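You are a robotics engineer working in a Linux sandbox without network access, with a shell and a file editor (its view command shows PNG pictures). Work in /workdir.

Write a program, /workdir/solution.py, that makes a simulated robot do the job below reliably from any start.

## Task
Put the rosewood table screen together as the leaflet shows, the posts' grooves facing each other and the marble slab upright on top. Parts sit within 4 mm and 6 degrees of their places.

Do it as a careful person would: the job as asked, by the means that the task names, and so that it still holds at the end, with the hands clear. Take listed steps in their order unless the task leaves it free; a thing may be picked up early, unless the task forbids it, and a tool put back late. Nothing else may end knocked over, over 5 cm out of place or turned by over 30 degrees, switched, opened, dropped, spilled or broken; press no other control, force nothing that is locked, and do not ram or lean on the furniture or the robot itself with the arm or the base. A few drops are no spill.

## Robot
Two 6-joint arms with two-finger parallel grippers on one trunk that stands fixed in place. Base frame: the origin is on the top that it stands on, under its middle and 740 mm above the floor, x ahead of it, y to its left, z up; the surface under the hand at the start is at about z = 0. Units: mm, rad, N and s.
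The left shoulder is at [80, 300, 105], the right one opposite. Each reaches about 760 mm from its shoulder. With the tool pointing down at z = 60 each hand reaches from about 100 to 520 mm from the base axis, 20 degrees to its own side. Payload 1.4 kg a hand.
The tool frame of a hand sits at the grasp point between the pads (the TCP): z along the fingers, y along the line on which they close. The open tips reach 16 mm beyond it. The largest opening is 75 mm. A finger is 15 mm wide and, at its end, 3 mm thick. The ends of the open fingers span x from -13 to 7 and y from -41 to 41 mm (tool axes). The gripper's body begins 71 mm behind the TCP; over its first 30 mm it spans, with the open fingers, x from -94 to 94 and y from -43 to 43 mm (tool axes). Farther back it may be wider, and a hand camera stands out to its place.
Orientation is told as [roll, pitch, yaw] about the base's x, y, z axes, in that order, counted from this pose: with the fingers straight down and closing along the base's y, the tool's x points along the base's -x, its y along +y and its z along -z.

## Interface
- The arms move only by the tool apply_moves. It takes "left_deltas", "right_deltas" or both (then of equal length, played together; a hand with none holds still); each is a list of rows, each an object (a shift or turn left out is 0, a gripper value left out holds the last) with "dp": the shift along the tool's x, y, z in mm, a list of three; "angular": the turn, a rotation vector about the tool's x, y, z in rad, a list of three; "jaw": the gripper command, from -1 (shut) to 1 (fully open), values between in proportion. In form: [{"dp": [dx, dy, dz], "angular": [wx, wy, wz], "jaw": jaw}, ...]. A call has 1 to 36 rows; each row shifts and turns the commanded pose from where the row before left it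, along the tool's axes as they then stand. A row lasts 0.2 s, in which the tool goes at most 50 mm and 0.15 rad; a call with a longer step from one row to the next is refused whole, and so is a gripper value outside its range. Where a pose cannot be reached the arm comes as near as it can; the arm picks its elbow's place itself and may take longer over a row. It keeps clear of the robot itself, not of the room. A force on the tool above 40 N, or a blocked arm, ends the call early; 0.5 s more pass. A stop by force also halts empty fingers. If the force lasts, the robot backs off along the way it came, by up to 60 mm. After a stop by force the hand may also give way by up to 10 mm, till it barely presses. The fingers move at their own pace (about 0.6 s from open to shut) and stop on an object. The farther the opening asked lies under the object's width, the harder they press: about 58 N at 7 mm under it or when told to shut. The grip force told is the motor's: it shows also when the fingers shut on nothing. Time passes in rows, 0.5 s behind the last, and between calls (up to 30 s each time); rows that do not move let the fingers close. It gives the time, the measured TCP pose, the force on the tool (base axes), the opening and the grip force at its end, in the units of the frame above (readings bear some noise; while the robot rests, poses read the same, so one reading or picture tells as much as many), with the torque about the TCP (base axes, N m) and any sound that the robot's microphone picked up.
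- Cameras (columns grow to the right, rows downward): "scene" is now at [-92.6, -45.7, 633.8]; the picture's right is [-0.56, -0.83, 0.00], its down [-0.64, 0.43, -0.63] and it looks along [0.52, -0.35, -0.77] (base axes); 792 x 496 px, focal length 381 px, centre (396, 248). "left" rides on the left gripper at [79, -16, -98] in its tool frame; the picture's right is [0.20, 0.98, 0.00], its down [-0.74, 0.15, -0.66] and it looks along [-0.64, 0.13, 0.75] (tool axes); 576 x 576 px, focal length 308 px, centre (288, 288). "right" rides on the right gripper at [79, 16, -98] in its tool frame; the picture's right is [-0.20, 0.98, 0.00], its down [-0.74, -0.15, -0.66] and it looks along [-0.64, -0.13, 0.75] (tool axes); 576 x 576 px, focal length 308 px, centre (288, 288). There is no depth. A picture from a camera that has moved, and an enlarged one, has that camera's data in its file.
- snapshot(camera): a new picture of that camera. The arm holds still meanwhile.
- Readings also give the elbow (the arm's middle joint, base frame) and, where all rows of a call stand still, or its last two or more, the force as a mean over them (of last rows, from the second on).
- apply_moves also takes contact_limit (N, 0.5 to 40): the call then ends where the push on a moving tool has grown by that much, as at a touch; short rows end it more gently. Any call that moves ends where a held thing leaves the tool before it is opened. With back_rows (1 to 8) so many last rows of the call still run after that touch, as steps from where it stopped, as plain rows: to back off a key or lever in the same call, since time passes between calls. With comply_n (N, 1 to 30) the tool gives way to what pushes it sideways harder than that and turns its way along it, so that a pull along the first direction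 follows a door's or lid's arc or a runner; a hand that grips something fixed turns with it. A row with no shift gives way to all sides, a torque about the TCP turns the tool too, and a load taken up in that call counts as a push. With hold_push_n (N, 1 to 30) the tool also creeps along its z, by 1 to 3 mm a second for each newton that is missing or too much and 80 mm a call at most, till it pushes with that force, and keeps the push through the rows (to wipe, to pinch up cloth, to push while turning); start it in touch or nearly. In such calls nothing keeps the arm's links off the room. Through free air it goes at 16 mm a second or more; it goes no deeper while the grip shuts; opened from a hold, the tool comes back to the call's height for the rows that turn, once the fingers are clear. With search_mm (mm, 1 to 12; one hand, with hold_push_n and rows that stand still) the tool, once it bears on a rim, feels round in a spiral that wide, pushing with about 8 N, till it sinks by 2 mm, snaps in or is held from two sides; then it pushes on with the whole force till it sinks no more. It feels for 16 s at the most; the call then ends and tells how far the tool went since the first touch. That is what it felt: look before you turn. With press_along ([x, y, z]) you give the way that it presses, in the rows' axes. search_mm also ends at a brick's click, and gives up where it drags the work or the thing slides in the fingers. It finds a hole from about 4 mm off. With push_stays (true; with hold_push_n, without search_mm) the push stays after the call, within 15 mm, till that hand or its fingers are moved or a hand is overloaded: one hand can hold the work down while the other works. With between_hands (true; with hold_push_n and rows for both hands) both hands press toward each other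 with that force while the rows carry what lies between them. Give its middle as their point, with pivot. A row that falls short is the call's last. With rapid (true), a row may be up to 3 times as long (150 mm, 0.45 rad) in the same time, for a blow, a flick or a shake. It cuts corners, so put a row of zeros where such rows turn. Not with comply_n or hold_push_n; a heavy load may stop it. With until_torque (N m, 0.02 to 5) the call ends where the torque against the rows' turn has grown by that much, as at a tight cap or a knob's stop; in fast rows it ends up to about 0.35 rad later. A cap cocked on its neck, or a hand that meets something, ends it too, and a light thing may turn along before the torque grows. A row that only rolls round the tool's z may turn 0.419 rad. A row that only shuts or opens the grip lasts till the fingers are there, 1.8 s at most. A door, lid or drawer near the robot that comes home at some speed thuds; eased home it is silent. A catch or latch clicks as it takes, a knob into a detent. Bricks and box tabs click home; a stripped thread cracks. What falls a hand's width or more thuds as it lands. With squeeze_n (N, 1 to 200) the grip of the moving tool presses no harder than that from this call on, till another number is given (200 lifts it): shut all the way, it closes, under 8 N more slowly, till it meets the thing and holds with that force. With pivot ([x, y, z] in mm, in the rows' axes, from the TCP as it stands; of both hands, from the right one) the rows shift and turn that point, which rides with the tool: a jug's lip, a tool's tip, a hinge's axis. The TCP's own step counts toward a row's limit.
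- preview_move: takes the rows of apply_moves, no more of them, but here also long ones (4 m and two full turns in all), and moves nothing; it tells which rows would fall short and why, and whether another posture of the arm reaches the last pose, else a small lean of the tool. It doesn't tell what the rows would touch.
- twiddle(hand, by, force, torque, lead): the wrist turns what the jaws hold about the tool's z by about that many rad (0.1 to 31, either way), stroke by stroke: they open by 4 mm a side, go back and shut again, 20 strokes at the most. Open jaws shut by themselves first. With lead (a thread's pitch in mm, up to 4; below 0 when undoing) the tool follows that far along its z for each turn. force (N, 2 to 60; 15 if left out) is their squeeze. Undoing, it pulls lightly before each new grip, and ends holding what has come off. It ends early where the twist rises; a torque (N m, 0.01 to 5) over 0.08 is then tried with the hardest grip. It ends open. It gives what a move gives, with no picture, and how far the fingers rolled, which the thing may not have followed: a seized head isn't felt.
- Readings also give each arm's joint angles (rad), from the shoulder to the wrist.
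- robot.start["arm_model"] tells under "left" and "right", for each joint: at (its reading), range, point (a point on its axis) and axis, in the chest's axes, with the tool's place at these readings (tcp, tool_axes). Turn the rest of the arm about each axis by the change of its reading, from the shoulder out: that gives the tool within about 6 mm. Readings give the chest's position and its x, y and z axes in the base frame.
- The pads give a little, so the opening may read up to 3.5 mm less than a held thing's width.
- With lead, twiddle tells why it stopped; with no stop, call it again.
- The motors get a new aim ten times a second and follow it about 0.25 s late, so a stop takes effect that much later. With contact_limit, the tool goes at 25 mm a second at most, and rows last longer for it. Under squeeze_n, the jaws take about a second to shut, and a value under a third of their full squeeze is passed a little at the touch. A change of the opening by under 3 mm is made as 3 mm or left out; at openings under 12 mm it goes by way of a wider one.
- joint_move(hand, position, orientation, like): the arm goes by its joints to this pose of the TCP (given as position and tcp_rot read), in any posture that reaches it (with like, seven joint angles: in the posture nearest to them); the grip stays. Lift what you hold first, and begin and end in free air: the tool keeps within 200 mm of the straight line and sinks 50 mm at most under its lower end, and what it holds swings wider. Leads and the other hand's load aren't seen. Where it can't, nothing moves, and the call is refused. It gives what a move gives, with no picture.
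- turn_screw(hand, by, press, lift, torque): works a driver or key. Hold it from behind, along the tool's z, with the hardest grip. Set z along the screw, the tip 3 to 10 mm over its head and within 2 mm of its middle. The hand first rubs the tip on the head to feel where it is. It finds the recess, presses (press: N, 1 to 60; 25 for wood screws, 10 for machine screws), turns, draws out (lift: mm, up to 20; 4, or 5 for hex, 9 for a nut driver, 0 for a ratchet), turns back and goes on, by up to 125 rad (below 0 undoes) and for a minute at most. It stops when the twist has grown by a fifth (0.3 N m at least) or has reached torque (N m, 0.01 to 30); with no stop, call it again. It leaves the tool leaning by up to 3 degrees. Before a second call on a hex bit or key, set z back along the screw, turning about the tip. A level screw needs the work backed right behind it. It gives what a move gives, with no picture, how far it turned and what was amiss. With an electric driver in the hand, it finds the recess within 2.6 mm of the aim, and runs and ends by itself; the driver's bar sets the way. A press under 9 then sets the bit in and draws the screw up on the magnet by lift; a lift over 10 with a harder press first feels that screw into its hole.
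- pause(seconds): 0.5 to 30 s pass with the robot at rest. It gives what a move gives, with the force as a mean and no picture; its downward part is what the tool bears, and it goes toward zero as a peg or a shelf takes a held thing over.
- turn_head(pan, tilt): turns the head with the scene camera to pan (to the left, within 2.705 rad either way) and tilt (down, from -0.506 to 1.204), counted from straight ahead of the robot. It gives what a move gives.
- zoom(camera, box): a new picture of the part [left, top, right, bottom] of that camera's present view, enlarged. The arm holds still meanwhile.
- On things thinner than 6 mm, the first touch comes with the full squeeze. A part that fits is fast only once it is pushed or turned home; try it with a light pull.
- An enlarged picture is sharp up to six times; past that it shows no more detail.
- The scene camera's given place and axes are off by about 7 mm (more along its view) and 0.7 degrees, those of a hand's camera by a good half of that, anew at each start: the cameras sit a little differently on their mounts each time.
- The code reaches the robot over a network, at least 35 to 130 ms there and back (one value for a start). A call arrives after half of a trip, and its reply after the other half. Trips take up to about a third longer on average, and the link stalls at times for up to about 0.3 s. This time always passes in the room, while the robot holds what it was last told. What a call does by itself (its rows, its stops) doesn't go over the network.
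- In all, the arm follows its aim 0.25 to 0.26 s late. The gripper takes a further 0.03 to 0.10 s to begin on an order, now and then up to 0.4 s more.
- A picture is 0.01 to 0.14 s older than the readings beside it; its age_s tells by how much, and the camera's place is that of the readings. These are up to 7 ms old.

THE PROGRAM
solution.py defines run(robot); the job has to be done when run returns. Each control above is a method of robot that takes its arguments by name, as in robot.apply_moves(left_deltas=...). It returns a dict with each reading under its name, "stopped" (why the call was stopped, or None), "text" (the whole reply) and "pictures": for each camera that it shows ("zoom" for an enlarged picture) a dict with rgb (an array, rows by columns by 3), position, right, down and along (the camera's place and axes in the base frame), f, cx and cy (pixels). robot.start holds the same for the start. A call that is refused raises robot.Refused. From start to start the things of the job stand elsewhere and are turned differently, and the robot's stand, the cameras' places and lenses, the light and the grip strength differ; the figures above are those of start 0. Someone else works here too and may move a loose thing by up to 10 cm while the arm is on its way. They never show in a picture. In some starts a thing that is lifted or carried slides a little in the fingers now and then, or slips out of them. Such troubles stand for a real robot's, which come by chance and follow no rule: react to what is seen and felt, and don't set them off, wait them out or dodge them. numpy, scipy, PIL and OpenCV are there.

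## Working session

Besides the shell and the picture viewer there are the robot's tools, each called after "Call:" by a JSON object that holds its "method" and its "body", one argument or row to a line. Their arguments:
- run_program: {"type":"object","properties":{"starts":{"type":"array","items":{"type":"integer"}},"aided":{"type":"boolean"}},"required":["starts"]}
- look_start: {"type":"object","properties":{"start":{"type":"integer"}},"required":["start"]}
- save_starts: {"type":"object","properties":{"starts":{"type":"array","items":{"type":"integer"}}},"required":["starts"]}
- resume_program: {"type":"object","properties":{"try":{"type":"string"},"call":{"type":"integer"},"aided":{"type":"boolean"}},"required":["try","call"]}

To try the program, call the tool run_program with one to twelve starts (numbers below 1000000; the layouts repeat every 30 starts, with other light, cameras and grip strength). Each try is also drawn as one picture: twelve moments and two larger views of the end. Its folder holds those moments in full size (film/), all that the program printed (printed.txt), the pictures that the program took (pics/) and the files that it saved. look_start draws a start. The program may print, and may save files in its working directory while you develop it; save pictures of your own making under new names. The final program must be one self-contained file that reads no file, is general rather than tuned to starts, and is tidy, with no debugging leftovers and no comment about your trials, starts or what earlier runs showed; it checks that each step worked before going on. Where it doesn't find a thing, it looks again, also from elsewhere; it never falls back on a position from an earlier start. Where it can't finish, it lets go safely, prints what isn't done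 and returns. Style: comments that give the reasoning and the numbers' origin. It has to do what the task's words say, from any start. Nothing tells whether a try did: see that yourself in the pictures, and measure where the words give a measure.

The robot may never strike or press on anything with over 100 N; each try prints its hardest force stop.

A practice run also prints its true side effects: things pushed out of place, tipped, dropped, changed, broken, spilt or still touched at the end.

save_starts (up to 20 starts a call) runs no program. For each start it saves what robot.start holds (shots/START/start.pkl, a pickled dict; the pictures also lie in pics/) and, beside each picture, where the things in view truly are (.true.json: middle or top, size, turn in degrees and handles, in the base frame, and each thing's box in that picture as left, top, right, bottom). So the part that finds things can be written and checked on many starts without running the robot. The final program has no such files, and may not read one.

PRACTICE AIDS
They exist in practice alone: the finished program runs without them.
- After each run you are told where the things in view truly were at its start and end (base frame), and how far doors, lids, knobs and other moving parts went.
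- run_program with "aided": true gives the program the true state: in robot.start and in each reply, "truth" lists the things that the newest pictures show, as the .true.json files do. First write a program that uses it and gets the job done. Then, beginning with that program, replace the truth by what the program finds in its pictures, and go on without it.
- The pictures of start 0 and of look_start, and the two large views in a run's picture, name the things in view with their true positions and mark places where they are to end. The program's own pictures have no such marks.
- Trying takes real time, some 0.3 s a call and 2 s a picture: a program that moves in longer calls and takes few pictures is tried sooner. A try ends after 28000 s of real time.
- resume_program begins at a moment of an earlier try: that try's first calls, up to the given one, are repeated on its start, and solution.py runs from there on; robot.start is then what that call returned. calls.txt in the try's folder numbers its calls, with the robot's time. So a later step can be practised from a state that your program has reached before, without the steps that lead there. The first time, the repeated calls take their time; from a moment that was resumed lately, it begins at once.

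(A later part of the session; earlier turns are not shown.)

```bash
cd /workdir; ls; wc -l src/*.py; cat dev/env.sh; ls runs | tail -30
```

```text
dev
pics
runs
shots
solution.py
src
start0
   226 src/a_geometry.py
   121 src/b_parts.py
   147 src/c_body.py
   185 src/d_belief.py
   353 src/e_vision.py
   109 src/f_grasps.py
   582 src/g_plan.py
   171 src/h_arm.py
   326 src/i_eyes.py
   549 src/j_job.py
  2769 total
export OMP_NUM_THREADS=1 OPENBLAS_NUM_THREADS=1; ulimit -v 1900000; cd /workdir/dev
par(){ s=$1; shift; printf '%s\n' "$@" | xargs -P2 -n1 timeout 250 python $s 2>&1; }
export PYTHONPATH=/workdir/dev:$PYTHONPATH
039_start109
039_start116
039_start118
039_start97
040_start106
040_start118
040_start123
040_start130
040_start97
041_start123
042_start123
043_start123
044_start106
044_start117
044_start123
044_start97
045_start120
045_start121
045_start122
045_start124
045_start125
045_start128
046_start0
046_start12
046_start121
046_start124
046_start19
046_start22
046_start27
046_start6
```

```bash
cd /workdir; cat src/h_arm.py
```

```text
# ---------------------------------------------------------------------------------------------
# Moving an arm
# ---------------------------------------------------------------------------------------------

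MOST_ROWS = 36
CREEP = 3.0            # mm a row; at this even pace the joints' friction stays the same
RUN_UP = 12.0          # mm of such motion after which the friction has settled
# N mm per rad, from pressing on the table.  The wrist is little more than a hinge.
STIFFNESS = np.array([80e3, 80e3, 80e3, 8e3, 8e3, 8e3])
# rad by which friction holds each joint short of its aim, and more for each N m that it bears;
# from moving the joints to and fro.
FRICTION = np.array([4, 3, 4, 5, 5, 5]) / 1000
FRICTION_PER_TORQUE = np.array([0, 1.2, 0.3, 0, 0, 0]) / 1000


class Arm:
    """Goals are true poses of the tool.  The aim sent to the motors differs from the goal by the
    believed error of the readings, and by a lead that makes up for friction and sag."""

    def __init__(self, robot, belief, side):
        self.robot, self.belief, self.side, self.nominal = robot, belief, side, NOMINAL[side]
        self.mirror = np.array([-1, 1, 1, 1, -1, -1]) if side == 'left' else np.ones(6)
        self.squeezing = False
        self.restart(robot.start)
        # At the start the fingertips are within some millimetres of where they are read.
        belief.observe(None, side, self.aim, np.diag([1, 1, 1, 0, 0, 0]) / 4.0 ** 2)

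    def reading(self, reply):
        rotation = Rotation.from_euler('xyz', reply[f'{self.side}_tcp_rot']).as_matrix()
        return make_pose(rotation, reply[f'{self.side}_position']) @ FINGERS_DOWN

    def restart(self, reply):
        """At the start, after a stop and after falling short, the robot aims at where the arm is."""
        self.aim = self.reading(reply)
        self.note(reply)
        self.goal, self.heading, self.lead = self.joints(), np.zeros(6), np.zeros(6)

    def note(self, reply):
        """Take in a reply.  Joint and tool readings bear separate noise, so both are used."""
        told = np.array(reply[f'{self.side}_joint angles'])
        told = self.mirror * np.r_[told[[0, 1, 3, 4]], np.pi / 2 - told[5], -told[6]]
        solved = self.nominal.joints(self.reading(reply))
        self.note_joints(told if np.isnan(solved).any() else (told + solved) / 2,
                         reply[f'{self.side}_gripper_width'])

    def note_joints(self, joints, opening):
        self.belief.read_arm(self.side, joints, self.nominal.joints(self.aim), opening)

    def pose(self):
        return self.belief.pose(self.side)

    def joints(self):
        return self.belief.joints[self.side]

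    def opening(self):
        return self.belief.opening[self.side]

    def check(self, reply):
        if reply['stopped']:
            self.restart(reply)
            raise Trouble(f"the {self.side} arm was {reply['stopped']}")
        if 'short by' in reply['text']:
            self.restart(reply)
        self.note(reply)

    def play(self, rows):
        self.check(self.robot.apply_moves(**{f'{self.side}_deltas': rows}))

    def anchor(self):
        """Rows only add to the robot's own aim, which is not told; a joint move sets it outright."""
        q = self.goal * self.mirror
        with contextlib.suppress(self.robot.Refused):
            self.check(self.robot.joint_move(
                hand=self.side, position=self.aim[:3, 3].tolist(),
                orientation=Rotation.from_matrix((self.aim @ FINGERS_DOWN)[:3, :3]).as_euler('xyz').tolist(),
                like=[q[0], q[1], 0.0, q[2], q[3], np.pi / 2 - q[4], -q[5]]))

    def set_opening(self, opening):
        self.squeezing = opening == 0
        self.play([{'jaw': 2 * opening / WIDEST - 1}])

    def bracing(self, q, newtons, point):
        """The lead with which this point of the tool pushes straight up, without moving."""
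        links = self.nominal.links(q)
        point = links[-1][:3] @ [*point, 1]
        return newtons / STIFFNESS * [np.cross(link[:3, axis], point - link[:3, 3])[2]
                                      for link, axis in zip(links, JOINT_AXES)]

    def follow(self, way, push=0.0, point=(0, 0, 0)):
        """Lead the joints through these readings, one to a row, and push a point of the tool down."""
        aims = [self.aim]
        for q in way:
            # Friction changes sides as soon as a joint turns back.
            self.heading, self.goal = np.clip(self.heading + (q - self.goal) / 0.002, -1, 1), q
            friction = FRICTION + FRICTION_PER_TORQUE * np.abs(self.belief.torques(self.side, q))
            q = (q + self.lead + friction * self.heading
                 + self.bracing(q, *self.belief.load[self.side]) - self.bracing(q, push, point))
            aim = self.nominal.tool(np.clip(q, JOINT_LOW + 0.005, JOINT_HIGH - 0.005))
            aims.extend(straight(aims[-1], aim, 45.0, 0.145))
        motions = [untwist(inverse(a) @ b).tolist() for a, b in zip(aims, aims[1:])]
        for first in range(0, len(motions), MOST_ROWS):
            self.aim = aims[:first + MOST_ROWS + 1][-1]
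            self.play([{'dp': motion[:3], 'angular': motion[3:]} for motion in motions[first:first + MOST_ROWS]])

    def joints_for(self, goal):
        """What the joints will read when the tool is truly at the goal."""
        q = self.joints()
        for _ in range(2):
            q = self.belief.linkage(self.side, q).joints(goal)
            if slack(q) < -0.02:
                raise Trouble(f'a pose is out of reach of the {self.side} arm')
        return q

    def line(self, goals, step=CREEP, push=0.0, point=(0, 0, 0)):
        """Go straight to one goal or through several, at this many mm a row, pushing a point down."""
        corners = [self.goal, *map(self.joints_for, np.reshape(goals, (-1, 4, 4)))]
        way = []
        for a, b in zip(corners, corners[1:]):
            poses = straight(self.nominal.tool(a), self.nominal.tool(b), step, step / 100)
            way += [*self.nominal.joints(poses[:-1]), b]
        self.follow([q for q in way if np.isfinite(q).all()], push, point)

    def swing(self, corners):
        """Go through these joint readings, all joints evenly; only for free air."""
        self.lead = np.zeros(6)
        for corner in corners:
            self.follow(self.nominal.between(self.goal, corner, 30))
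        self.anchor()

    def rear(self):
        """Raise the hand by some 40 mm with the shoulder alone, which is always within reach."""
        self.follow(self.nominal.between(self.goal, self.goal - [0, 0.12, 0, 0, 0, 0], 8))

    def travel(self, space, q, skin, margins):
        """Go round the obstacles to these joint angles, keeping the widest margin that allows it."""
        for margin in margins:
            corners = space.route(self.joints(), q, skin, margin)
            if corners:
                self.swing(corners)
                return True
        return False

    def miss(self, goal, point=(0, 0, 0)):
        """From where this point of the tool is, to where it should be."""
        return (goal - self.pose())[:3] @ [*point, 1]

    def learn(self, goal, share=1.0):
        """Add a share of what the joints fall short of the goal to the lead."""
        self.lead = np.clip(self.lead + share * (self.joints_for(goal) - self.joints()), -0.06, 0.06)

    def settle(self, goal, back, tolerance, point=(0, 0, 0)):
        """Come to the goal from the direction `back`, until the point is true across that direction.

        Friction is known only roughly.  Arriving just as the arm will go on makes what is left of
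        it repeat, so that the lead can take it out.  Every move also scatters by up to 1 mm, so
        later rounds count for less.
        """
        far = np.inf
        for share in (1.0, 0.7, 0.5, 0.5):
            self.line([shift(*RUN_UP * unit(back)) @ goal, goal])
            miss = self.miss(goal, point)
            before, far = far, np.linalg.norm(miss)
            if far > max(6.0, 0.7 * before):
                self.lead = np.zeros(6)
                raise Trouble(f'the {self.side} arm is held back')
            close = np.linalg.norm(np.cross(miss, unit(back))) < tolerance and far < 2 * tolerance
            self.learn(goal, 0.5 if close else share)
            if close:
                return
```

```bash
cd /workdir; sed -n 1,290p src/j_job.py
```

```text
# ---------------------------------------------------------------------------------------------
# The job
# ---------------------------------------------------------------------------------------------

PRACTICE_VIEWS = 6
PUSH = 2.5             # N; enough to overcome the joints' friction and slide down a chamfer
# Where a part that has landed on a rim is tried, and how widely it is rubbed there: (x, y, radius).
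# A chamfer catches it from 1.5 mm off.  For a bar, x is the way that frees it from a post's top.
PEG_TRIES = ((0, 0, 1.6), (0, 0, 2.4), (0, 0, 3.2), (-3.5, 0, 2.4), (1.5, 3.5, 2.4), (1.5, -3.5, 2.4),
             (-2.5, 4.5, 2.4), (-2.5, -4.5, 2.4), (4.5, 0, 2.4), (-6.5, 0, 2.4))
BAR_TRIES = ((0, 0, 3), (2, 0, 3), (2, 2.5, 3), (2, -2.5, 3), (4.5, 0, 4), (3, 5, 3), (3, -5, 3), (7, 0, 5), (10, 0, 5))
# A bar has under 1 mm of play lengthwise, so it goes in one end first: slanted, and moved aside.
# That leaves 2 mm either way before the shoulder lands on the post or the tenon misses the groove.
SLANT, ASIDE = 3.5 * DEG, 1.1
SPLAYED = 6.0          # mm between the posts' tops; a tenon beside its groove adds 9 or more
LEAN = spread([0.15, 0.15, 0.05], np.array([0.7, 0.7, 1.2]))    # of a post in its mortise
# Of the 4 mm and 6 degrees that the task allows, the rest is for the error of measuring.
SEATED, TRUE, SQUARE = 3.5, 2.5, 4.5 * DEG    # the slab is set true twice before less will do
MOST_STEPS, MOST_TROUBLES = 45, 12

# A place for a part: its pose in the parent's frame, how far above that it is let go, and the
# ways from there into free air for the laden hand and for the open one.
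Spot = namedtuple('Spot', 'parent pose drop laden_way open_way')
# A stretch of the way down: poses of the hand, the leading point in the tool frame, how far that
# point may be left above its goal, and the (shift, sways) to be tried if it is left higher.
# A shift that has helped is kept, until a stage begins `afresh`.
Stage = namedtuple('Stage', 'way point allowed tries afresh', defaults=[False])


class Job:
    def __init__(self, robot):
        self.robot, self.belief = robot, Belief()
        self.arms = {side: Arm(robot, self.belief, side) for side in SIDES}
        self.eyes = Eyes(robot, self.belief, self.arms)
        self.room = self.working = None
        self.practised, self.failed = set(), []
        self.steps = self.stand_moves = self.truings = self.troubles = 0

    # ----- Getting about

    def space(self, side):
        return self.room.space(side, bodies_of(self.belief.scene()))

    def skin(self, side):
        """The hand as it is now, with what it holds."""
        held = [apply(self.belief.local[name], shape_of(name).skin) for name in self.belief.family(side)[1:]]
        return np.vstack([hand_skin(side, round(self.arms[side].opening())), *held])

    def go(self, side, q):
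        for _ in range(3):
            if self.arms[side].travel(self.space(side), q, self.skin(side), (ROOMY, 12.0, 6.0)):
                return
            self.arms[side].rear()
        raise Trouble(f'the {side} arm finds no free way')

    def use(self, side):
        """Only one arm is out at a time."""
        if self.working not in (None, side):
            self.go(self.working, self.room.parked[self.working])
        self.working = side

    def wake(self):
        """Draw both arms in, out of the head camera's way."""
        parked, reach = {}, []
        for side, arm in self.arms.items():
            start = arm.joints()
            parked[side] = np.r_[start[0], PARKED[1:]]
            reach += [apply(pose, body.corners) for q in (start, parked[side])
                      for body, pose in NOMINAL[side].bodies(q, WIDEST)]
            # Up first: the hand may start right behind the slab.
            arm.swing([start - [0, 0.3, 0, 0, 0, 0], parked[side]])
            self.eyes.mount(side)
        self.room = Room(self.belief, parked, np.vstack(reach))

    def withdraw(self):
        """From wherever the working arm is: set down what it holds, back out and draw it in."""
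        if self.working is None:
            return
        side, belief = self.working, self.belief
        arm = self.arms[side]
        for name in belief.family(side)[1:]:
            if arm.opening() > 3.0:
                self.set_down(arm)
            self.eyes.forget(name)
        belief.load[side] = NO_LOAD
        if arm.squeezing:
            arm.set_opening(min(arm.opening() + 12, WIDEST))
        self.back_out(arm)
        self.use(None)

    def set_down(self, arm):
        """Lower the hand until it or its load meets something: straight down, or else by the shoulder."""
        space, skin, drops = self.space(arm.side), self.skin(arm.side), np.arange(0, 400, 2.0)
        plumb = space.arm.joints(shift(z=-drops) @ arm.pose())
        for way in (plumb, arm.joints() + np.outer(drops / 400, [0, 1, 0, 0, 0, 0])):
            way = way[:(slack(way) > 0).argmin() or None]
            free = space.clear(apply(space.arm.tool(way), skin), 0.5)
            if not free.all():
                return arm.follow(way[:free.argmin() + 1:2])

    def back_out(self, arm):
        space, skin = self.space(arm.side), self.skin(arm.side)
        for _ in range(4):
            if space.clear(apply(arm.pose(), skin), ROOMY):
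                return
            way = space.way_out(arm.pose(), skin)
            if way is not None:
                return arm.line(along(way, arm.pose()), 5.0)
            arm.rear()

    # ----- Finding things

    def take_stock(self):
        """Check what is known and find what is missing: with the head's camera, then with a hand's."""
        self.eyes.review()
        self.eyes.survey()
        if 'stand' in self.belief.parent or 'holder' in self.belief.parent:
            self.room.widen(self.belief.scene())
            self.look_round()
        if lacking := self.eyes.lacking():
            if self.troubles % 2:
                self.eyes.forget_loose_parts()
            raise Trouble(f"not found: {', '.join(lacking)}")
        self.room.widen(self.belief.scene())
        self.use(None)
        for side, arm in self.arms.items():
            if (q := self.room.farther_out(side)) is not self.room.parked[side]:
                self.room.parked[side] = q
                arm.swing([q])
        if self.top_bar():
            self.inspect()

    def look_round(self):
        """Look into the head camera's blind spots, beginning where a thing was last, or near the others."""
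        table = np.mgrid[0:600:30, -630:631:30, 5:6].reshape(3, -1).T.astype(float)
        table = table[inside(self.room.limits, table)]
        known = self.belief.pose('stand' if 'stand' in self.belief.parent else 'holder')[:3, 3]
        worth = 0.1 + self.eyes.hidden(table)
        for looks in range(7):
            if not self.eyes.lacking():
                return
            last = self.eyes.last_seen.get(kind_of(self.eyes.lacking()[0]))
            middle, reach = (known, 200) if last is None or looks > 2 else (last, 70)
            near, options = np.exp(-np.linalg.norm(table - middle, axis=1) / reach), []
            for side in SIDES:
                q = self.free_postures(side)
                options.append((side, q, self.eyes.in_sight(side, q, table) @ (near * worth)))
            if side := self.peek(options):
                worth[self.eyes.in_sight(side, self.arms[side].joints()[None], table)[0]] *= 0.25

    def free_postures(self, side):
        """Random postures with the hand pointing down and so clear that the arm's errors do not matter."""
        random, space, found = np.random.default_rng(self.troubles), self.space(side), []
        for _ in range(15):
            q = random.uniform(JOINT_LOW + 0.2, JOINT_HIGH - 0.2, (10000, 6))
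            tools = NOMINAL[side].tool(q)
            q = q[(tools[:, 2, 2] < -0.4) & (np.abs(tools[:, 2, 3] - 180) < 80)
                  & (np.abs(NOMINAL[side].joints(tools) - q).max(1) < 1e-6)]
            found.append(q[space.fits(q, hand_skin(side, WIDEST)[::9], 45.0)])
        return np.vstack(found)

    def peek(self, options):
        """Look from the best posture that can be got to, of (side, postures, merits); tells the side."""
        for side, postures, merits in sorted(options, key=lambda option: -option[2].max(initial=-np.inf)):
            self.use(side)
            space, skin = self.space(side), hand_skin(side, WIDEST)
            if any(self.arms[side].travel(space, q, skin, (35.0, ROOMY)) for q in postures[np.argsort(-merits)[:20]]):
                self.eyes.glance(side)
                return side
        return None

    def practise(self, side):
        """Look at the stand or the holder from very different postures, to learn the arm's errors."""
        q = self.free_postures(side)
        marks = np.array([self.belief.pose(name)[:3, 3] + 20 * UP for name in ('stand', 'holder')])
        q = q[self.eyes.in_sight(side, q, marks).any(1)]
        chosen = [WORKING_POSTURE]
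        for _ in range(min(PRACTICE_VIEWS, len(q))):
            chosen.append(q[np.min([np.linalg.norm(q - other, axis=1) for other in chosen], 0).argmax()])
        del chosen[0]
        while chosen:
            here = self.arms[side].joints()
            nearest = chosen.pop(np.argmin([np.linalg.norm(here - other) for other in chosen]))
            self.peek([(side, q, -np.linalg.norm(q - nearest, axis=1))])
        self.practised.add(side)

    def must_see(self, side, names, extras=()):
        """Look with the hand's camera; what is not there, nor for the head's camera, is lost."""
        seen = self.eyes.look(side, [*extras, *names])
        for name in names:
            if seen[name] is False or seen[name] is None and self.belief.parent[name] is None:
                if not self.eyes.look('scene', [name])[name] and seen[name] is False:
                    if self.belief.parent[name] != side:
                        self.eyes.forget(name)
                    raise Trouble(f'the {name} is not where it was')

    # ----- Handling

    def grip(self, move, spot):
        name, side, grasp = move[:3]
        arm, belief = self.arms[side], self.belief
        names = [spot.parent, name] if spot.parent else [name]
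        on_part, way = inverse(belief.pose(name)) @ move.hand, spot.open_way

        def hand(back=0.0):
            return shift(*back * unit(way[0])) @ belief.pose(name) @ on_part

        arm.set_opening(grasp.opening)
        self.go(side, arm.joints_for(along(way, hand())[-1]))
        self.must_see(side, names)
        arm.line([*along(way, hand())[-2::-1], hand(22.0)], 10.0)
        self.must_see(side, names)
        arm.settle(hand(RUN_UP), way[0], 1.2)
        arm.line(hand())
        if np.linalg.norm(arm.miss(hand())) > 2.0:
            arm.learn(hand())
            arm.line(hand())
            if np.linalg.norm(arm.miss(hand())) > 6.0:
                raise Trouble(f'the hand does not get to the {name}')
        arm.set_opening(0.0)
        if not holds(arm, grasp):
            raise Trouble(f'the grip on the {name} is {arm.opening():.0f} mm wide')
        belief.hand_over(name, side, grasp.pose)

    def lift(self, move, spot):
        """Take the held part straight up out of the spot, and on into free air."""
        name, side = move[:2]
        arm, belief = self.arms[side], self.belief
        belief.load[side] = WEIGHTS[kind_of(name)], belief.local[name][:3] @ [*shape_of(name).centre, 1]
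        entry = entry_of(name, belief.pose(spot.parent) @ spot.pose, spot.parent == 'stand')
        start, way = arm.pose(), belief.pose(name)[:3, Z] if spot.parent == 'holder' else UP    # it may lean there
        lifted = shift(*way * (max(entry[2, 3] - belief.pose(name)[2, 3], 0) + 3)) @ start
        arm.line([start, lifted])
        if spot.parent == 'stand' and any(self.eyes.has_risen(camera, 'stand') for camera in (side, 'scene')):
            arm.line(start)
            self.let_go(move, spot)
            raise Trouble(f'the {name} sticks in the stand')
        arm.line(along(spot.laden_way, lifted), 8.0)
        self.must_see(side, [name])

    def rub(self, arm, hand, point, hop, sways):
        """Rub a part that has stopped short, with a light push straight down.

        The `sways` are three twists about the point, in the base's axes; the first two go round
        in an ellipse.  Friction would hold the part back, so it gets to a new place by a `hop`.
        """
        here = shift(z=-arm.miss(hand, point)[2]) @ hand
        if hop:
            arm.line([shift(z=6) @ arm.pose(), shift(z=6) @ here, here])
        angles, middle = np.linspace(0, 3 * np.pi, 16), shift(*here[:3] @ [*point, 1])
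        ease = np.minimum(1, np.minimum(angles, angles[::-1]) / 1.5)
        motions = (ease * [np.cos(angles), np.sin(angles), np.sin(angles * 5 / 3)]).T @ sways
        arm.line([middle @ twist(motion) @ inverse(middle) @ here for motion in motions], CREEP, PUSH, point)

    def lower(self, arm, stages):
        """Creep down through the stages, until the part stops short and no try helps."""
        aside = np.eye(4)
        for way, point, allowed, tries, afresh in stages:
            first = aside = np.eye(4) if afresh else aside
            arm.line(aside @ way)
            tries, least = list(tries), -arm.miss(aside @ way[-1], point)[2]
            while (short := -arm.miss(aside @ way[-1], point)[2]) > allowed:
                if short < least - 2:    # it has begun to sink
                    least = short
                    arm.line(aside @ way[-1])
                elif tries:
                    step, sways = tries.pop(0)
                    aside = shift(*step) @ first
                    self.rub(arm, aside @ way[-1], point, step.any(), sways)
                else:
                    return

    def way_down(self, name, spot):
        """The hand's pose over a spot and the stages from there, as things are now believed to be."""
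        belief, depth = self.belief, depth_of(name, spot)
        goal, held = belief.pose(spot.parent) @ spot.pose, belief.local[name]
        hand, (lengthwise, across, _) = goal @ inverse(held), goal[:3, :3].T
        foot = apply(inverse(hand), np.r_[goal[:2, 3], apply(goal, shape_of(name).corners)[:, 2].min()][None])[0]
        over, none = shift(z=depth + HOVER) @ hand, np.zeros(3)
        if spot.parent is None:
            if kind_of(name) == 'bracket':
                # Its weight is near the straight edge.  Let go with a lean of 6 degrees that way it
                # falls, but so it does on the rebound from a lean of 1 degree the other way.
                hand = goal @ turn(Y, 2 * DEG) @ inverse(held)
            return shift(z=HOVER) @ hand, descent(hand, foot, 0.0)
        if spot.parent == 'holder' or name not in BARS:
            tries = [(x * lengthwise + y * across, radius * np.diag([1, 1, 0, 0, 0, 1.3 * DEG])[[0, 1, 5]])
                     for x, y, radius in PEG_TRIES]
            mouth = Stage([shift(z=depth - 5.5) @ hand], foot, 3.0, tries)
            return over, [mouth, *descent(hand, foot, depth - 5.5, tries[:3])]
```

```bash
cd /workdir; sed -n 290,549p src/j_job.py
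```

```text
            return over, [mouth, *descent(hand, foot, depth - 5.5, tries[:3])]
        # The posts may lean a little, so the bar is lined up with the mouths of their grooves.
        ends = apply(inverse(spot.pose), self.post_tops())[:, :2]
        span = ends[0] - ends[1]
        mouths = goal @ shift(*ends.mean(0), depth) @ turn(Z, np.arctan(span[1] / span[0]))
        near = np.sign(inverse(held)[0, 0])    # the end on the camera's side goes first
        aside, rise = near * (ASIDE + max(GROOVE_X - abs(span[0]) / 2, 0)), TENON_X * SLANT
        over, first, home, second = (mouths @ shift(x, 0, z) @ turn(Y, near * SLANT) @ inverse(held) for x, z in (
            (-aside, rise + HOVER), (-aside, rise - 5), (aside, rise - 5), (aside, -rise - 5)))
        stages = [Stage(way, held[:3] @ [end * TENON_X, 0, 0, 1], 2.8,
                        [(y * across - x * end * lengthwise, np.outer([0, radius, 0], [*across, *none]))
                         for x, y, radius in BAR_TRIES]) for way, end in (([first], near), ([home, second], -near))]
        # In the grooves it can only bind, like a drawer; then it is rocked.
        rocks = [(none, size * np.array([[*across, *none], [*none, *across * DEG], [*none, *lengthwise * DEG / 2]]))
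                 for size in (2.0, 3.0, 4.0)]
        # An end that has missed its groove just pushes the post aside; swept across, it snaps in.
        sweep = np.linspace(0, 2 * np.pi, 13)
        stages.append(Stage(mouths @ shift(0, 3.5 * np.sin(sweep), -9 - 1.5 * sweep) @ inverse(held), foot, 5.0, rocks))
        down = descent(shift(z=spot.drop) @ hand, foot, depth - 18 - spot.drop, rocks)
        return over, [*stages, down[0]._replace(afresh=True), *down[1:]]

    def posts(self):
        return [name for name in self.belief.family('stand') if kind_of(name) == 'post']

    def top_bar(self):
        """The bar that was put in last, in a list; an empty list if there is none."""
        return [name for name in BARS if self.belief.parent.get(name) == 'stand'][-1:]

    def post_tops(self):
        """The floors of the grooves at their mouths, in the stand's frame."""
        return np.array([self.belief.local[post][:3] @ [POST_X - GROOVE_X, 0, POST_LENGTH, 1] for post in self.posts()])

    def splayed(self):
        return np.abs(self.post_tops()[:, X]).sum() > 2 * GROOVE_X + SPLAYED

    def unsettle(self, bars=()):
        """Whatever has touched the posts may have tipped or righted them, and shifted the bars."""
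        for seat, name in self.progress()[0].items():
            if name in self.posts():
                self.belief.put(name, 'stand', SEATS[seat], LEAN)
            elif name in bars:
                pose = min(SEATS[seat] @ BOTH_WAYS, key=lambda pose: gap(pose, self.belief.local[name])[1])
                self.belief.put(name, 'stand', pose, self.eyes.freedoms(name)[0])

    def broadside(self, side):
        """Free postures from which a hand's camera sees the frame from its broad side, and their merits."""
        half, aside, down, roll = np.mgrid[0:181:180, -70:71:10, 20:61:10, 0:360:15].reshape(4, -1) * DEG
        far = np.array([[230], [280], [330]])
        # The frame is to fill the upper half of the picture, over the fingers.
        cameras = (self.belief.pose('stand') @ shift(z=95) @ turn(Z, half + aside) @ turn(X, -90 * DEG - down)
                   @ turn(Z, roll) @ shift(z=-far) @ turn(X, -18 * DEG))
        space = self.space(side)
        q = space.arm.joints(cameras @ inverse(self.eyes.mounts[side])).reshape(-1, 6)
        good = space.fits(q, hand_skin(side, WIDEST)[::9], 35.0) & (slack(q) > 0.1)
        return side, q[good], (np.cos(aside) * np.cos(down) - np.abs(far - 290) / 1000).ravel()[good]

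    def inspect(self):
        """Measure the posts and the top bar with a hand's camera too: the head may see them only end on."""
        names = [*self.posts(), *self.top_bar()]
        self.unsettle(names)
        if side := self.peek(map(self.broadside, sorted(self.practised))):
            self.eyes.look(side, names)
        self.use(None)
        self.eyes.look('scene', ['stand', *names])

    def put(self, move, spot):
        """Carry the held part to a spot and let it down; tells whether it went home."""
        name, side = move[:2]
        arm, belief = self.arms[side], self.belief
        names = [name, spot.parent] if spot.parent else [name]
        posts = self.posts() if spot.parent == 'stand' and kind_of(name) in BARS else []
        if posts:
            self.unsettle()
            self.eyes.look('scene', [*posts, 'stand'])

        def entry():
            pose = entry_of(name, belief.pose(spot.parent) @ spot.pose, spot.parent == 'stand')
            return pose @ inverse(belief.local[name])

        def line_up():
            over, stages = self.way_down(name, spot)
            arm.settle(over, UP, 1.0 if spot.parent else 2.0, stages[0].point)

        self.go(side, arm.joints_for(along(spot.laden_way, entry())[-1]))
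        self.must_see(side, names, posts)
        arm.line([*along(spot.laden_way, entry())[-2::-1], shift(z=6) @ entry()], 8.0)
        if spot.parent or kind_of(name) == 'bracket':
            self.must_see(side, names, posts)
            line_up()
            # The hand's camera judges distance along its view poorly; the head's looks across it.
            self.eyes.look('scene', names)
        self.must_see(side, names, posts)
        line_up()
        self.lower(arm, self.way_down(name, spot)[1])
        # Once it is well in, it is let go even if it binds: it sinks by itself, or can be pressed later.
        height = (belief.pose(name) - belief.pose(spot.parent) @ spot.pose)[2, 3]
        return height < max(depth_of(name, spot) - (14.0 if posts else 7.5), 4.0)

    def let_go(self, move, spot):
        name, side, grasp = move[:3]
        arm, belief = self.arms[side], self.belief
        belief.load[side], end = NO_LOAD, arm.pose()
        arm.line(end)    # takes the push off
        belief.put(name, spot.parent, spot.pose, spread(0.2, 0.2))
        belief.loosen(name, 0.1 * self.eyes.freedoms(name)[0])
        arm.set_opening(grasp.opening)
        arm.line(shift(*20 * unit(spot.open_way[0])) @ end)
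        arm.line(along(spot.open_way, end), 8.0)
        self.must_see(side, [spot.parent, name] if spot.parent else [name])

    def carry(self, move, source, target):
        """Take the held part to the target; if it will not go in, back to where it came from."""
        arm, at = self.arms[move.side], source
        for spot in (target, target, source):
            try:
                if at:
                    self.lift(move, at)
                else:
                    self.back_out(arm)
                at = None
                if spot.parent in (None, *self.belief.parent):
                    at = spot
                    if self.put(move, spot):
                        break
                    print(f'The {move.name} does not go home.')
            except Trouble as trouble:
                if not holds(arm, move.grasp):
                    raise
                print(f'Trouble: {trouble}.')
                at = None
        else:
            raise Trouble(f'the {move.name} can be put nowhere')
        self.let_go(move, spot)
        if spot is source:
            raise Trouble(f'the {move.name} had to be put back')

    def true_up(self, move, target):
        """Slide the slab over its seat, which takes rail and posts along, and press it down."""
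        self.truings += 1
        stages = self.way_down('slab', target)[1]
        self.arms[move.side].line(stages[-1].way)
        self.lower(self.arms[move.side], [stages[-1]._replace(tries=stages[2].tries)])
        self.let_go(move, target)

    def drag(self, move, target):
        """Slide the stand with its parts to the target."""
        arm, belief = self.arms[move.side], self.belief
        start = belief.pose('stand')
        way = np.concatenate([start[None], straight(start, target.pose, 20, 0.1)]) @ inverse(belief.local['stand'])
        try:
            arm.line(np.concatenate([shift(z=1) @ way, way[-1:]]), 6.0)
        finally:
            pose = belief.pose('stand')
            pose = shift(*pose[:2, 3]) @ turn(Z, np.arctan2(pose[1, 0], pose[0, 0]))
            belief.put('stand', None, pose, on_table('stand', pose, 4, 3))
        self.let_go(move, target._replace(pose=pose))

    # ----- The whole

    def progress(self):
        """Which part stands in which seat, and which of these seats are done."""
        standing, filled, parts = {}, set(), self.belief.family('stand')[1:]
        for name in parts:
            pose, kind = self.belief.local[name], kind_of(name)
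            seat = min((seat for seat in SEATS if kind_of(seat) == kind), key=lambda seat: gap(SEATS[seat], pose)[0])
            standing[seat] = name
            middle, near = shift(*shape_of(name).centre), TRUE if kind == 'slab' and self.truings < 2 else SEATED
            home = any(np.less(gap(SEATS[seat] @ symmetry @ middle, pose @ middle), (near, SQUARE)).all()
                       for symmetry in SYMMETRIES[kind])
            # A panel or rail that stands a little high is pressed down by the next bar.
            if name in self.top_bar():
                home = (home or name != 'slab' and pose[2, 3] < SEATS[seat][2, 3] + 12) and not self.splayed()
            elif kind != 'bracket' and self.top_bar():
                home = True    # the top bar cannot be home without them being so
            if home:
                filled.add(seat)
        return standing, filled

    def undone(self):
        return [seat for seat in SEATS if seat not in self.progress()[1]]

    def step(self):
        """Plan the next move from what is believed now and make it; tells the seat that it was for."""
        belief, (standing, filled) = self.belief, self.progress()
        self.steps += 1
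        move = Planner(self.room, belief.scene(), standing, filled, self.failed).next_move(self.stand_moves < 4)
        if move is None:
            self.eyes.forget_loose_parts()
            raise Trouble('no way is found to go on')
        self.use(move.side)
        if move.side not in self.practised:
            return self.practise(move.side)
        origin, parent = belief.parent[move.name], 'stand' if move.seat else None
        source = Spot(origin, inverse(belief.pose(origin)) @ move.hand @ inverse(move.grasp.pose), 0, *move.ways[1::-1])
        target = Spot(parent, inverse(belief.pose(parent)) @ move.goal, move.drop, *move.ways[2:])
        self.stand_moves += move.name == 'stand'
        # A grasp that has led to trouble costs more the next time, and so do those like it.
        self.failed.append((move.name, move.side, move.grasp))
        self.grip(move, source)
        if move.name == 'stand' and standing:
            self.drag(move, target)
        elif move.name == 'slab' and origin == 'stand' and not self.splayed():
            self.true_up(move, target)
        else:
            self.carry(move, source, target)
        self.failed.pop()
        # The groove of a fallen post may have been out of sight; now it shows at the top.
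        if move.seat and kind_of(move.name) == 'post' and 'post' in self.eyes.fallen:
            self.eyes.forget(move.name)
        return move.seat

    def work(self):
        """Step by step; after each bar and after any trouble, draw back and see how things stand."""
        while self.troubles < MOST_TROUBLES:
            try:
                self.withdraw()
                self.take_stock()
                if not self.undone() or self.steps >= MOST_STEPS:
                    return
                while self.undone() and not self.eyes.lacking() and self.steps < MOST_STEPS:
                    if self.step() in BARS:
                        break
            except (Trouble, self.robot.Refused) as trouble:
                self.troubles += 1
                print(f'Trouble: {trouble}.')


def along(way, pose):
    """The pose moved to each corner of a way."""
    return shift(*way.T) @ pose


def depth_of(name, spot):
    """How far a part goes into a spot."""
    return {None: 0.0, 'holder': SLOT_DEPTH, 'stand': TRAVEL.get(kind_of(name))}[spot.parent]


def descent(hand, point, height, tries=()):
    """Stages from this height down to a pose of the hand, and a little beyond.

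    The arm is so soft that an aim even a whole stage below a touch presses with under 10 N.
    """
    heights = np.linspace(height, -2.5, int(max(height + 2.5, 0) / 15) + 2)[1:]
    return [Stage([shift(z=z) @ hand], point, 5.0, tries) for z in heights]


def holds(arm, grasp):
    """The pads give by up to 3.5 mm."""
    return -3.5 < arm.opening() - grasp.width < 2.0


def run(robot):
    job = Job(robot)
    try:
        job.wake()
        job.work()
        job.withdraw()
    except Trouble as trouble:
        print(f'Trouble: {trouble}.')
    print(f"Not done: {', '.join(job.undone())}." if job.undone() else 'The screen is put together.')
```

```bash
cd /workdir/dev; . ./env.sh; cat lg; cat dbg.py | head -150; wc -l ../runs/045_start128/printed.txt
```

```text
#!/bin/bash
# lg RUN_START FROM TO [extra grep -v]
f=$(ls -d /workdir/runs/0*$1/log.txt | head -1)
grep -v -E "swing|\]   at |ways|learn miss${4:+|$4}" $f | awk -F'[][]' -v a=$2 -v b=$3 '$2+0>=a && $2+0<=b' | cut -c1-160 | sed -E 's/ +/ /g; s/\[ /[/g'

# ======================= development appendix =======================
import pickle as _pk, time as _tm, traceback as _tb, base64 as _b64, zlib as _zl, sys as _sys
np.set_printoptions(precision=1, suppress=True, linewidth=220)
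_LOG = open('log.txt', 'w'); _S = dict(calls=0, n=0, t0=_tm.time(), truth=None, t=0, pics=0)
OPT = dict(overlay=True, maxsteps=99)
def L(*a): print(f"[{_S['calls']}]", *a, file=_LOG, flush=True)
_print = print
def P(*a): _print(*a, flush=True); L('##', *a)
def print(*a, **k): _print(*a, **k) if k else P(f"c{_S['calls']}", *a)
def tw(T): return untwist(T) * [1, 1, 1, 1 / DEG, 1 / DEG, 1 / DEG]
class _Robot:
    def __init__(s, r): s.r = r; s.start = r.start; s.Refused = r.Refused
    def __getattr__(s, n):
        f = getattr(s.r, n)
        def g(**k):
            _S['calls'] += 1; r = f(**k); _S['t'] = r.get('t', _S['t'])
            if n in ('zoom', 'snapshot'): _S['pics'] += 1
            if r.get('truth'): _S['truth'] = r['truth']
            if 'short by' in r.get('text', ''): P('SHORT', _S['calls'], [l[:200] for l in r['text'].split('\n') if 'short by' in l][:1])
            if r.get('stopped'): L('## STOP', n, r['stopped'])
            _S['last'] = r if 'right_ft_force' in r else _S.get('last')
            for key in r:
                if 'sound' in key and r[key]: P('SOUND', r[key])
            return r
        return g
def _overlay(view, members, pose, others, text, size=400):
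    edges, _ = visible_edges(view, members, pose, others)
    px = view.project(apply(pose, edges.points)); im = (255 * (view.rgb / 255) ** 0.7).astype(np.uint8)
    if len(px): lo = px.min(0) - 25; hi = px.max(0) + 25; c = (lo + hi) / 2; h = max(hi - lo) / 2
    else: c = view.size / 2; h = max(view.size) / 2
    s = size / (2 * h); M = np.array([[s, 0, size / 2 - s * c[0]], [0, s, size / 2 - s * c[1]]])
    im = cv2.warpAffine(im, M, (size, size), flags=cv2.INTER_CUBIC)
    for p, w in zip(px, edges.weights):
        q = M @ [*p, 1]; cv2.circle(im, (int(round(q[0])), int(round(q[1]))), 0, (0, 255, 0) if w == 1 else (0, 255, 255), 1)
    cv2.putText(im, text, (3, 12), 0, 0.42, (255, 255, 0), 1)
    return im
_OV = []
def _wrap(cls, name):
    def deco(f):
        o = getattr(cls, name); setattr(cls, name, lambda s, *a, **k: f(o, s, *a, **k))
    return deco
@_wrap(Eyes, 'fit')
def _(o, s, view, name, *a, **k):
    f = o(s, view, name, *a, **k); _S.setdefault('fits', []).append((name, f, s.belief.relative(view.camera, name)[0], s.model(view, name))); return f
def _report(view, res, taken=None):
    fits = _S.pop('fits', []); good = [x for x in fits if x[1]]
    if not good: return
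    name, f, exp, (mem, oth) = max(good, key=lambda x: x[1].support if res == 'id' or str(res).startswith('risen') else 2 * (x[1] is taken) + (x is fits[0]))
    txt = f"{len(_OV)} c{_S['calls']} {view.camera[0]} {name} {res}{'-MOVED' if taken else ''} " + '/'.join(f'{x[1].support:.2f}' for x in good) + f' sh{f.shown:.2f}'
    L('  fit', txt, 'f', round(view.focal), tw(inverse(exp) @ f.pose))
    _OV.append(cv2.imencode('.jpg', _overlay(view, mem, f.pose, oth, txt)[..., ::-1], [1, 90])[1])
@_wrap(Eyes, 'recognise')
def _(o, s, view, name, *a, **k):
    _S.pop('fits', None); _S['taken'] = None; r = o(s, view, name, *a, **k); _report(view, r, _S['taken']); return r
_outdoes = outdoes
def outdoes(view, a, b):
    r = _outdoes(view, a, b)
    if r: _S['taken'] = a
    return r
_slide_of = slide_of
def slide_of(*a):
    r = _slide_of(*a)
    if r: L('## slab slid', r)
    return r
@_wrap(Job, 'progress')
def _(o, s):
    r = o(s)
    if s.belief.parent.get('slab') == 'stand' and _S.get('prog') != _S['calls']:
        _S['prog'] = _S['calls']; L('## offsets', *[f"{n}{(s.belief.local[n] @ [*shape_of(n).centre, 1] - SEATS[k] @ [*shape_of(n).centre, 1])[:3]}" for k, n in r[0].items() if kind_of(n) in ('post', 'slab')])
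    return r
@_wrap(Eyes, 'credit')
def _(o, s, view, name, fit):
    r = o(s, view, name, fit); L(f'    credit {name} support {fit.support:.2f} match {_S["match"]:.2f} size {fit.edges.weights.sum():.0f} -> {r:.0f}'); return r
_colour_match = colour_match
def colour_match(*a):
    _S['match'] = _colour_match(*a); return _S['match']
@_wrap(Eyes, 'view')
def _(o, s, *a, **k):
    _S['view'] = o(s, *a, **k); return _S['view']
@_wrap(Eyes, 'identify')
def _(o, s, *a, **k):
    _S.pop('fits', None); r = o(s, *a, **k); _report(_S['view'], 'id'); return r
_OBS = []
@_wrap(Belief, 'observe')
def _(o, s, observer, name, measured, information):
    if observer: _OBS.append(dict(call=_S['calls'], observer=observer, name=name, measured=measured, information=information, parent=s.parent[name], local=s.local[name], cam=s.local[observer],
                     head=s.local.get('head'), joints=dict(s.joints), lag=dict(s.lag), load=dict(s.load)))
    return o(s, observer, name, measured, information)
@_wrap(Arm, 'learn')
def _(o, s, goal, *a):
    L('    learn miss', s.miss(goal), 'lead', s.lead * 1000); return o(s, goal, *a)
@_wrap(Job, 'rub')
def _(o, s, arm, hand, point, hop, radius):
    m = arm.miss(hand, point); r = o(s, arm, hand, point, hop, radius); L('## rub', np.abs(radius).max().round(1), m, '->', arm.miss(hand, point)); _S['seq'][-1] += '*'; return r
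@_wrap(Arm, 'line')
def _(o, s, goals, *a, **k):
    r = o(s, goals, *a, **k); g = np.reshape(goals, (-1, 4, 4))[-1]
    L('   line to', g[:3, 3], 'miss', s.miss(g), 'F', np.array(_S['last'][s.side + '_ft_force']), 'w', round(s.opening(), 1)); return r
@_wrap(Arm, 'settle')
def _(o, s, goal, back, tol, point=(0, 0, 0)):
    r = o(s, goal, back, tol, point); L('   settled', s.miss(goal, point), 'rot', tw(inverse(s.pose()) @ goal)[3:], 'F', np.array(_S['last'][s.side + '_ft_force'])); return r
@_wrap(Arm, 'swing')
def _(o, s, q):
    r = o(s, q); q = q[-1]; L('   swing', s.side, q.round(2).tolist(), 'err mrad', (q - s.joints()) * 1000); return r
@_wrap(Arm, 'set_opening')
def _(o, s, w):
    r = o(s, w); L('   jaw', w, '->', s.opening()); return r
def _desc(m):
    h = m.goal @ m.grasp.pose
    return f"{m.name}:{m.side[0]} -> {m.seat or (m.goal[:2, 3].round().tolist(), round(np.degrees(np.arctan2(m.goal[1, 0], m.goal[0, 0]))))} tilt {np.degrees(np.arccos(min(1,-h[2, 2]))):.0f} drop {m.drop}"
@_wrap(Planner, 'next_move')
def _(o, s, *a, **k):
    t = _tm.time(); m = o(s, *a, **k)
    L(f"## c{_S['calls']} {_tm.time() - _S['t0']:.0f}s plan({_tm.time() - t:.0f}s)", m and _desc(m)); m and L('ways', m.ways); _S.setdefault('seq', []).append(m and m.name[0] + m.name[-1] + m.side[0] + ('' if m.seat else '>')); return m
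@_wrap(Job, 'take_stock')
def _(o, s):
    if s.troubles > OPT.get('maxtroubles', 4): raise SystemError('max troubles')
    L('## take stock'); return o(s)
@_wrap(Job, 'way_down')
def _(o, s, name, spot):
    r = o(s, name, spot)
    if spot.parent == 'stand' and kind_of(name) in BARS: L('   tops', *[(s.belief.local[p] @ [4, 0, 125, 1])[:2] for p in s.posts()])
    return r
@_wrap(Eyes, 'has_risen')
def _(o, s, cam, name):
    _S.pop('fits', None); r = o(s, cam, name); _report(_S['view'], f'risen{r}'); return r
@_wrap(Job, 'step')
def _(o, s):
    _S['n'] += 1
    if _S['n'] > OPT['maxsteps'] or s.troubles > OPT.get('maxtroubles', 4): raise SystemError('max steps')
    _save(s, f"state_{_S['calls']}.pkl")
    for n, T in s.belief.scene().items(): L('  at', n, (T @ [*shape_of(n).centre, 1])[:3], 'rel', tw(s.belief.local[n]))
    return o(s)
class _Pk(_pk.Pickler):
    def persistent_id(s, o):
        if isinstance(o, _Robot): return 'robot'
        if isinstance(o, np.ndarray) and o.ndim == 3 and o.size > 300000: return 'img'
        if isinstance(o, type) and o.__name__ in globals() and globals()[o.__name__] is o and o.__module__ == Job.__module__: return 'cls' + o.__name__
def _dump(o):
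    if isinstance(o, _Robot): return ('@robot',)
    if isinstance(o, Belief) and _S.get('inb'): return ('@belief',)
    if type(o).__name__ in ('Job', 'Belief', 'Arm', 'Eyes', 'View', 'Room'):
        return ('@obj', type(o).__name__, {k: [] if k == 'failed' else _dump(v) for k, v in vars(o).items() if k not in ('rgb', 'channels', 'robot', 'belief', 'arms', 'nominal')})
    if isinstance(o, dict): return {k: _dump(v) if k != 'failed' else [] for k, v in o.items()}
    return o
def _load(o):
    if isinstance(o, tuple) and o and isinstance(o[0], str) and o[0] == '@obj':
        x = object.__new__(globals()[o[1]]); x.__dict__.update({k: _load(v) for k, v in o[2].items()}); return x
    if isinstance(o, dict): return {k: _load(v) for k, v in o.items()}
6 ../runs/045_start128/printed.txt
```

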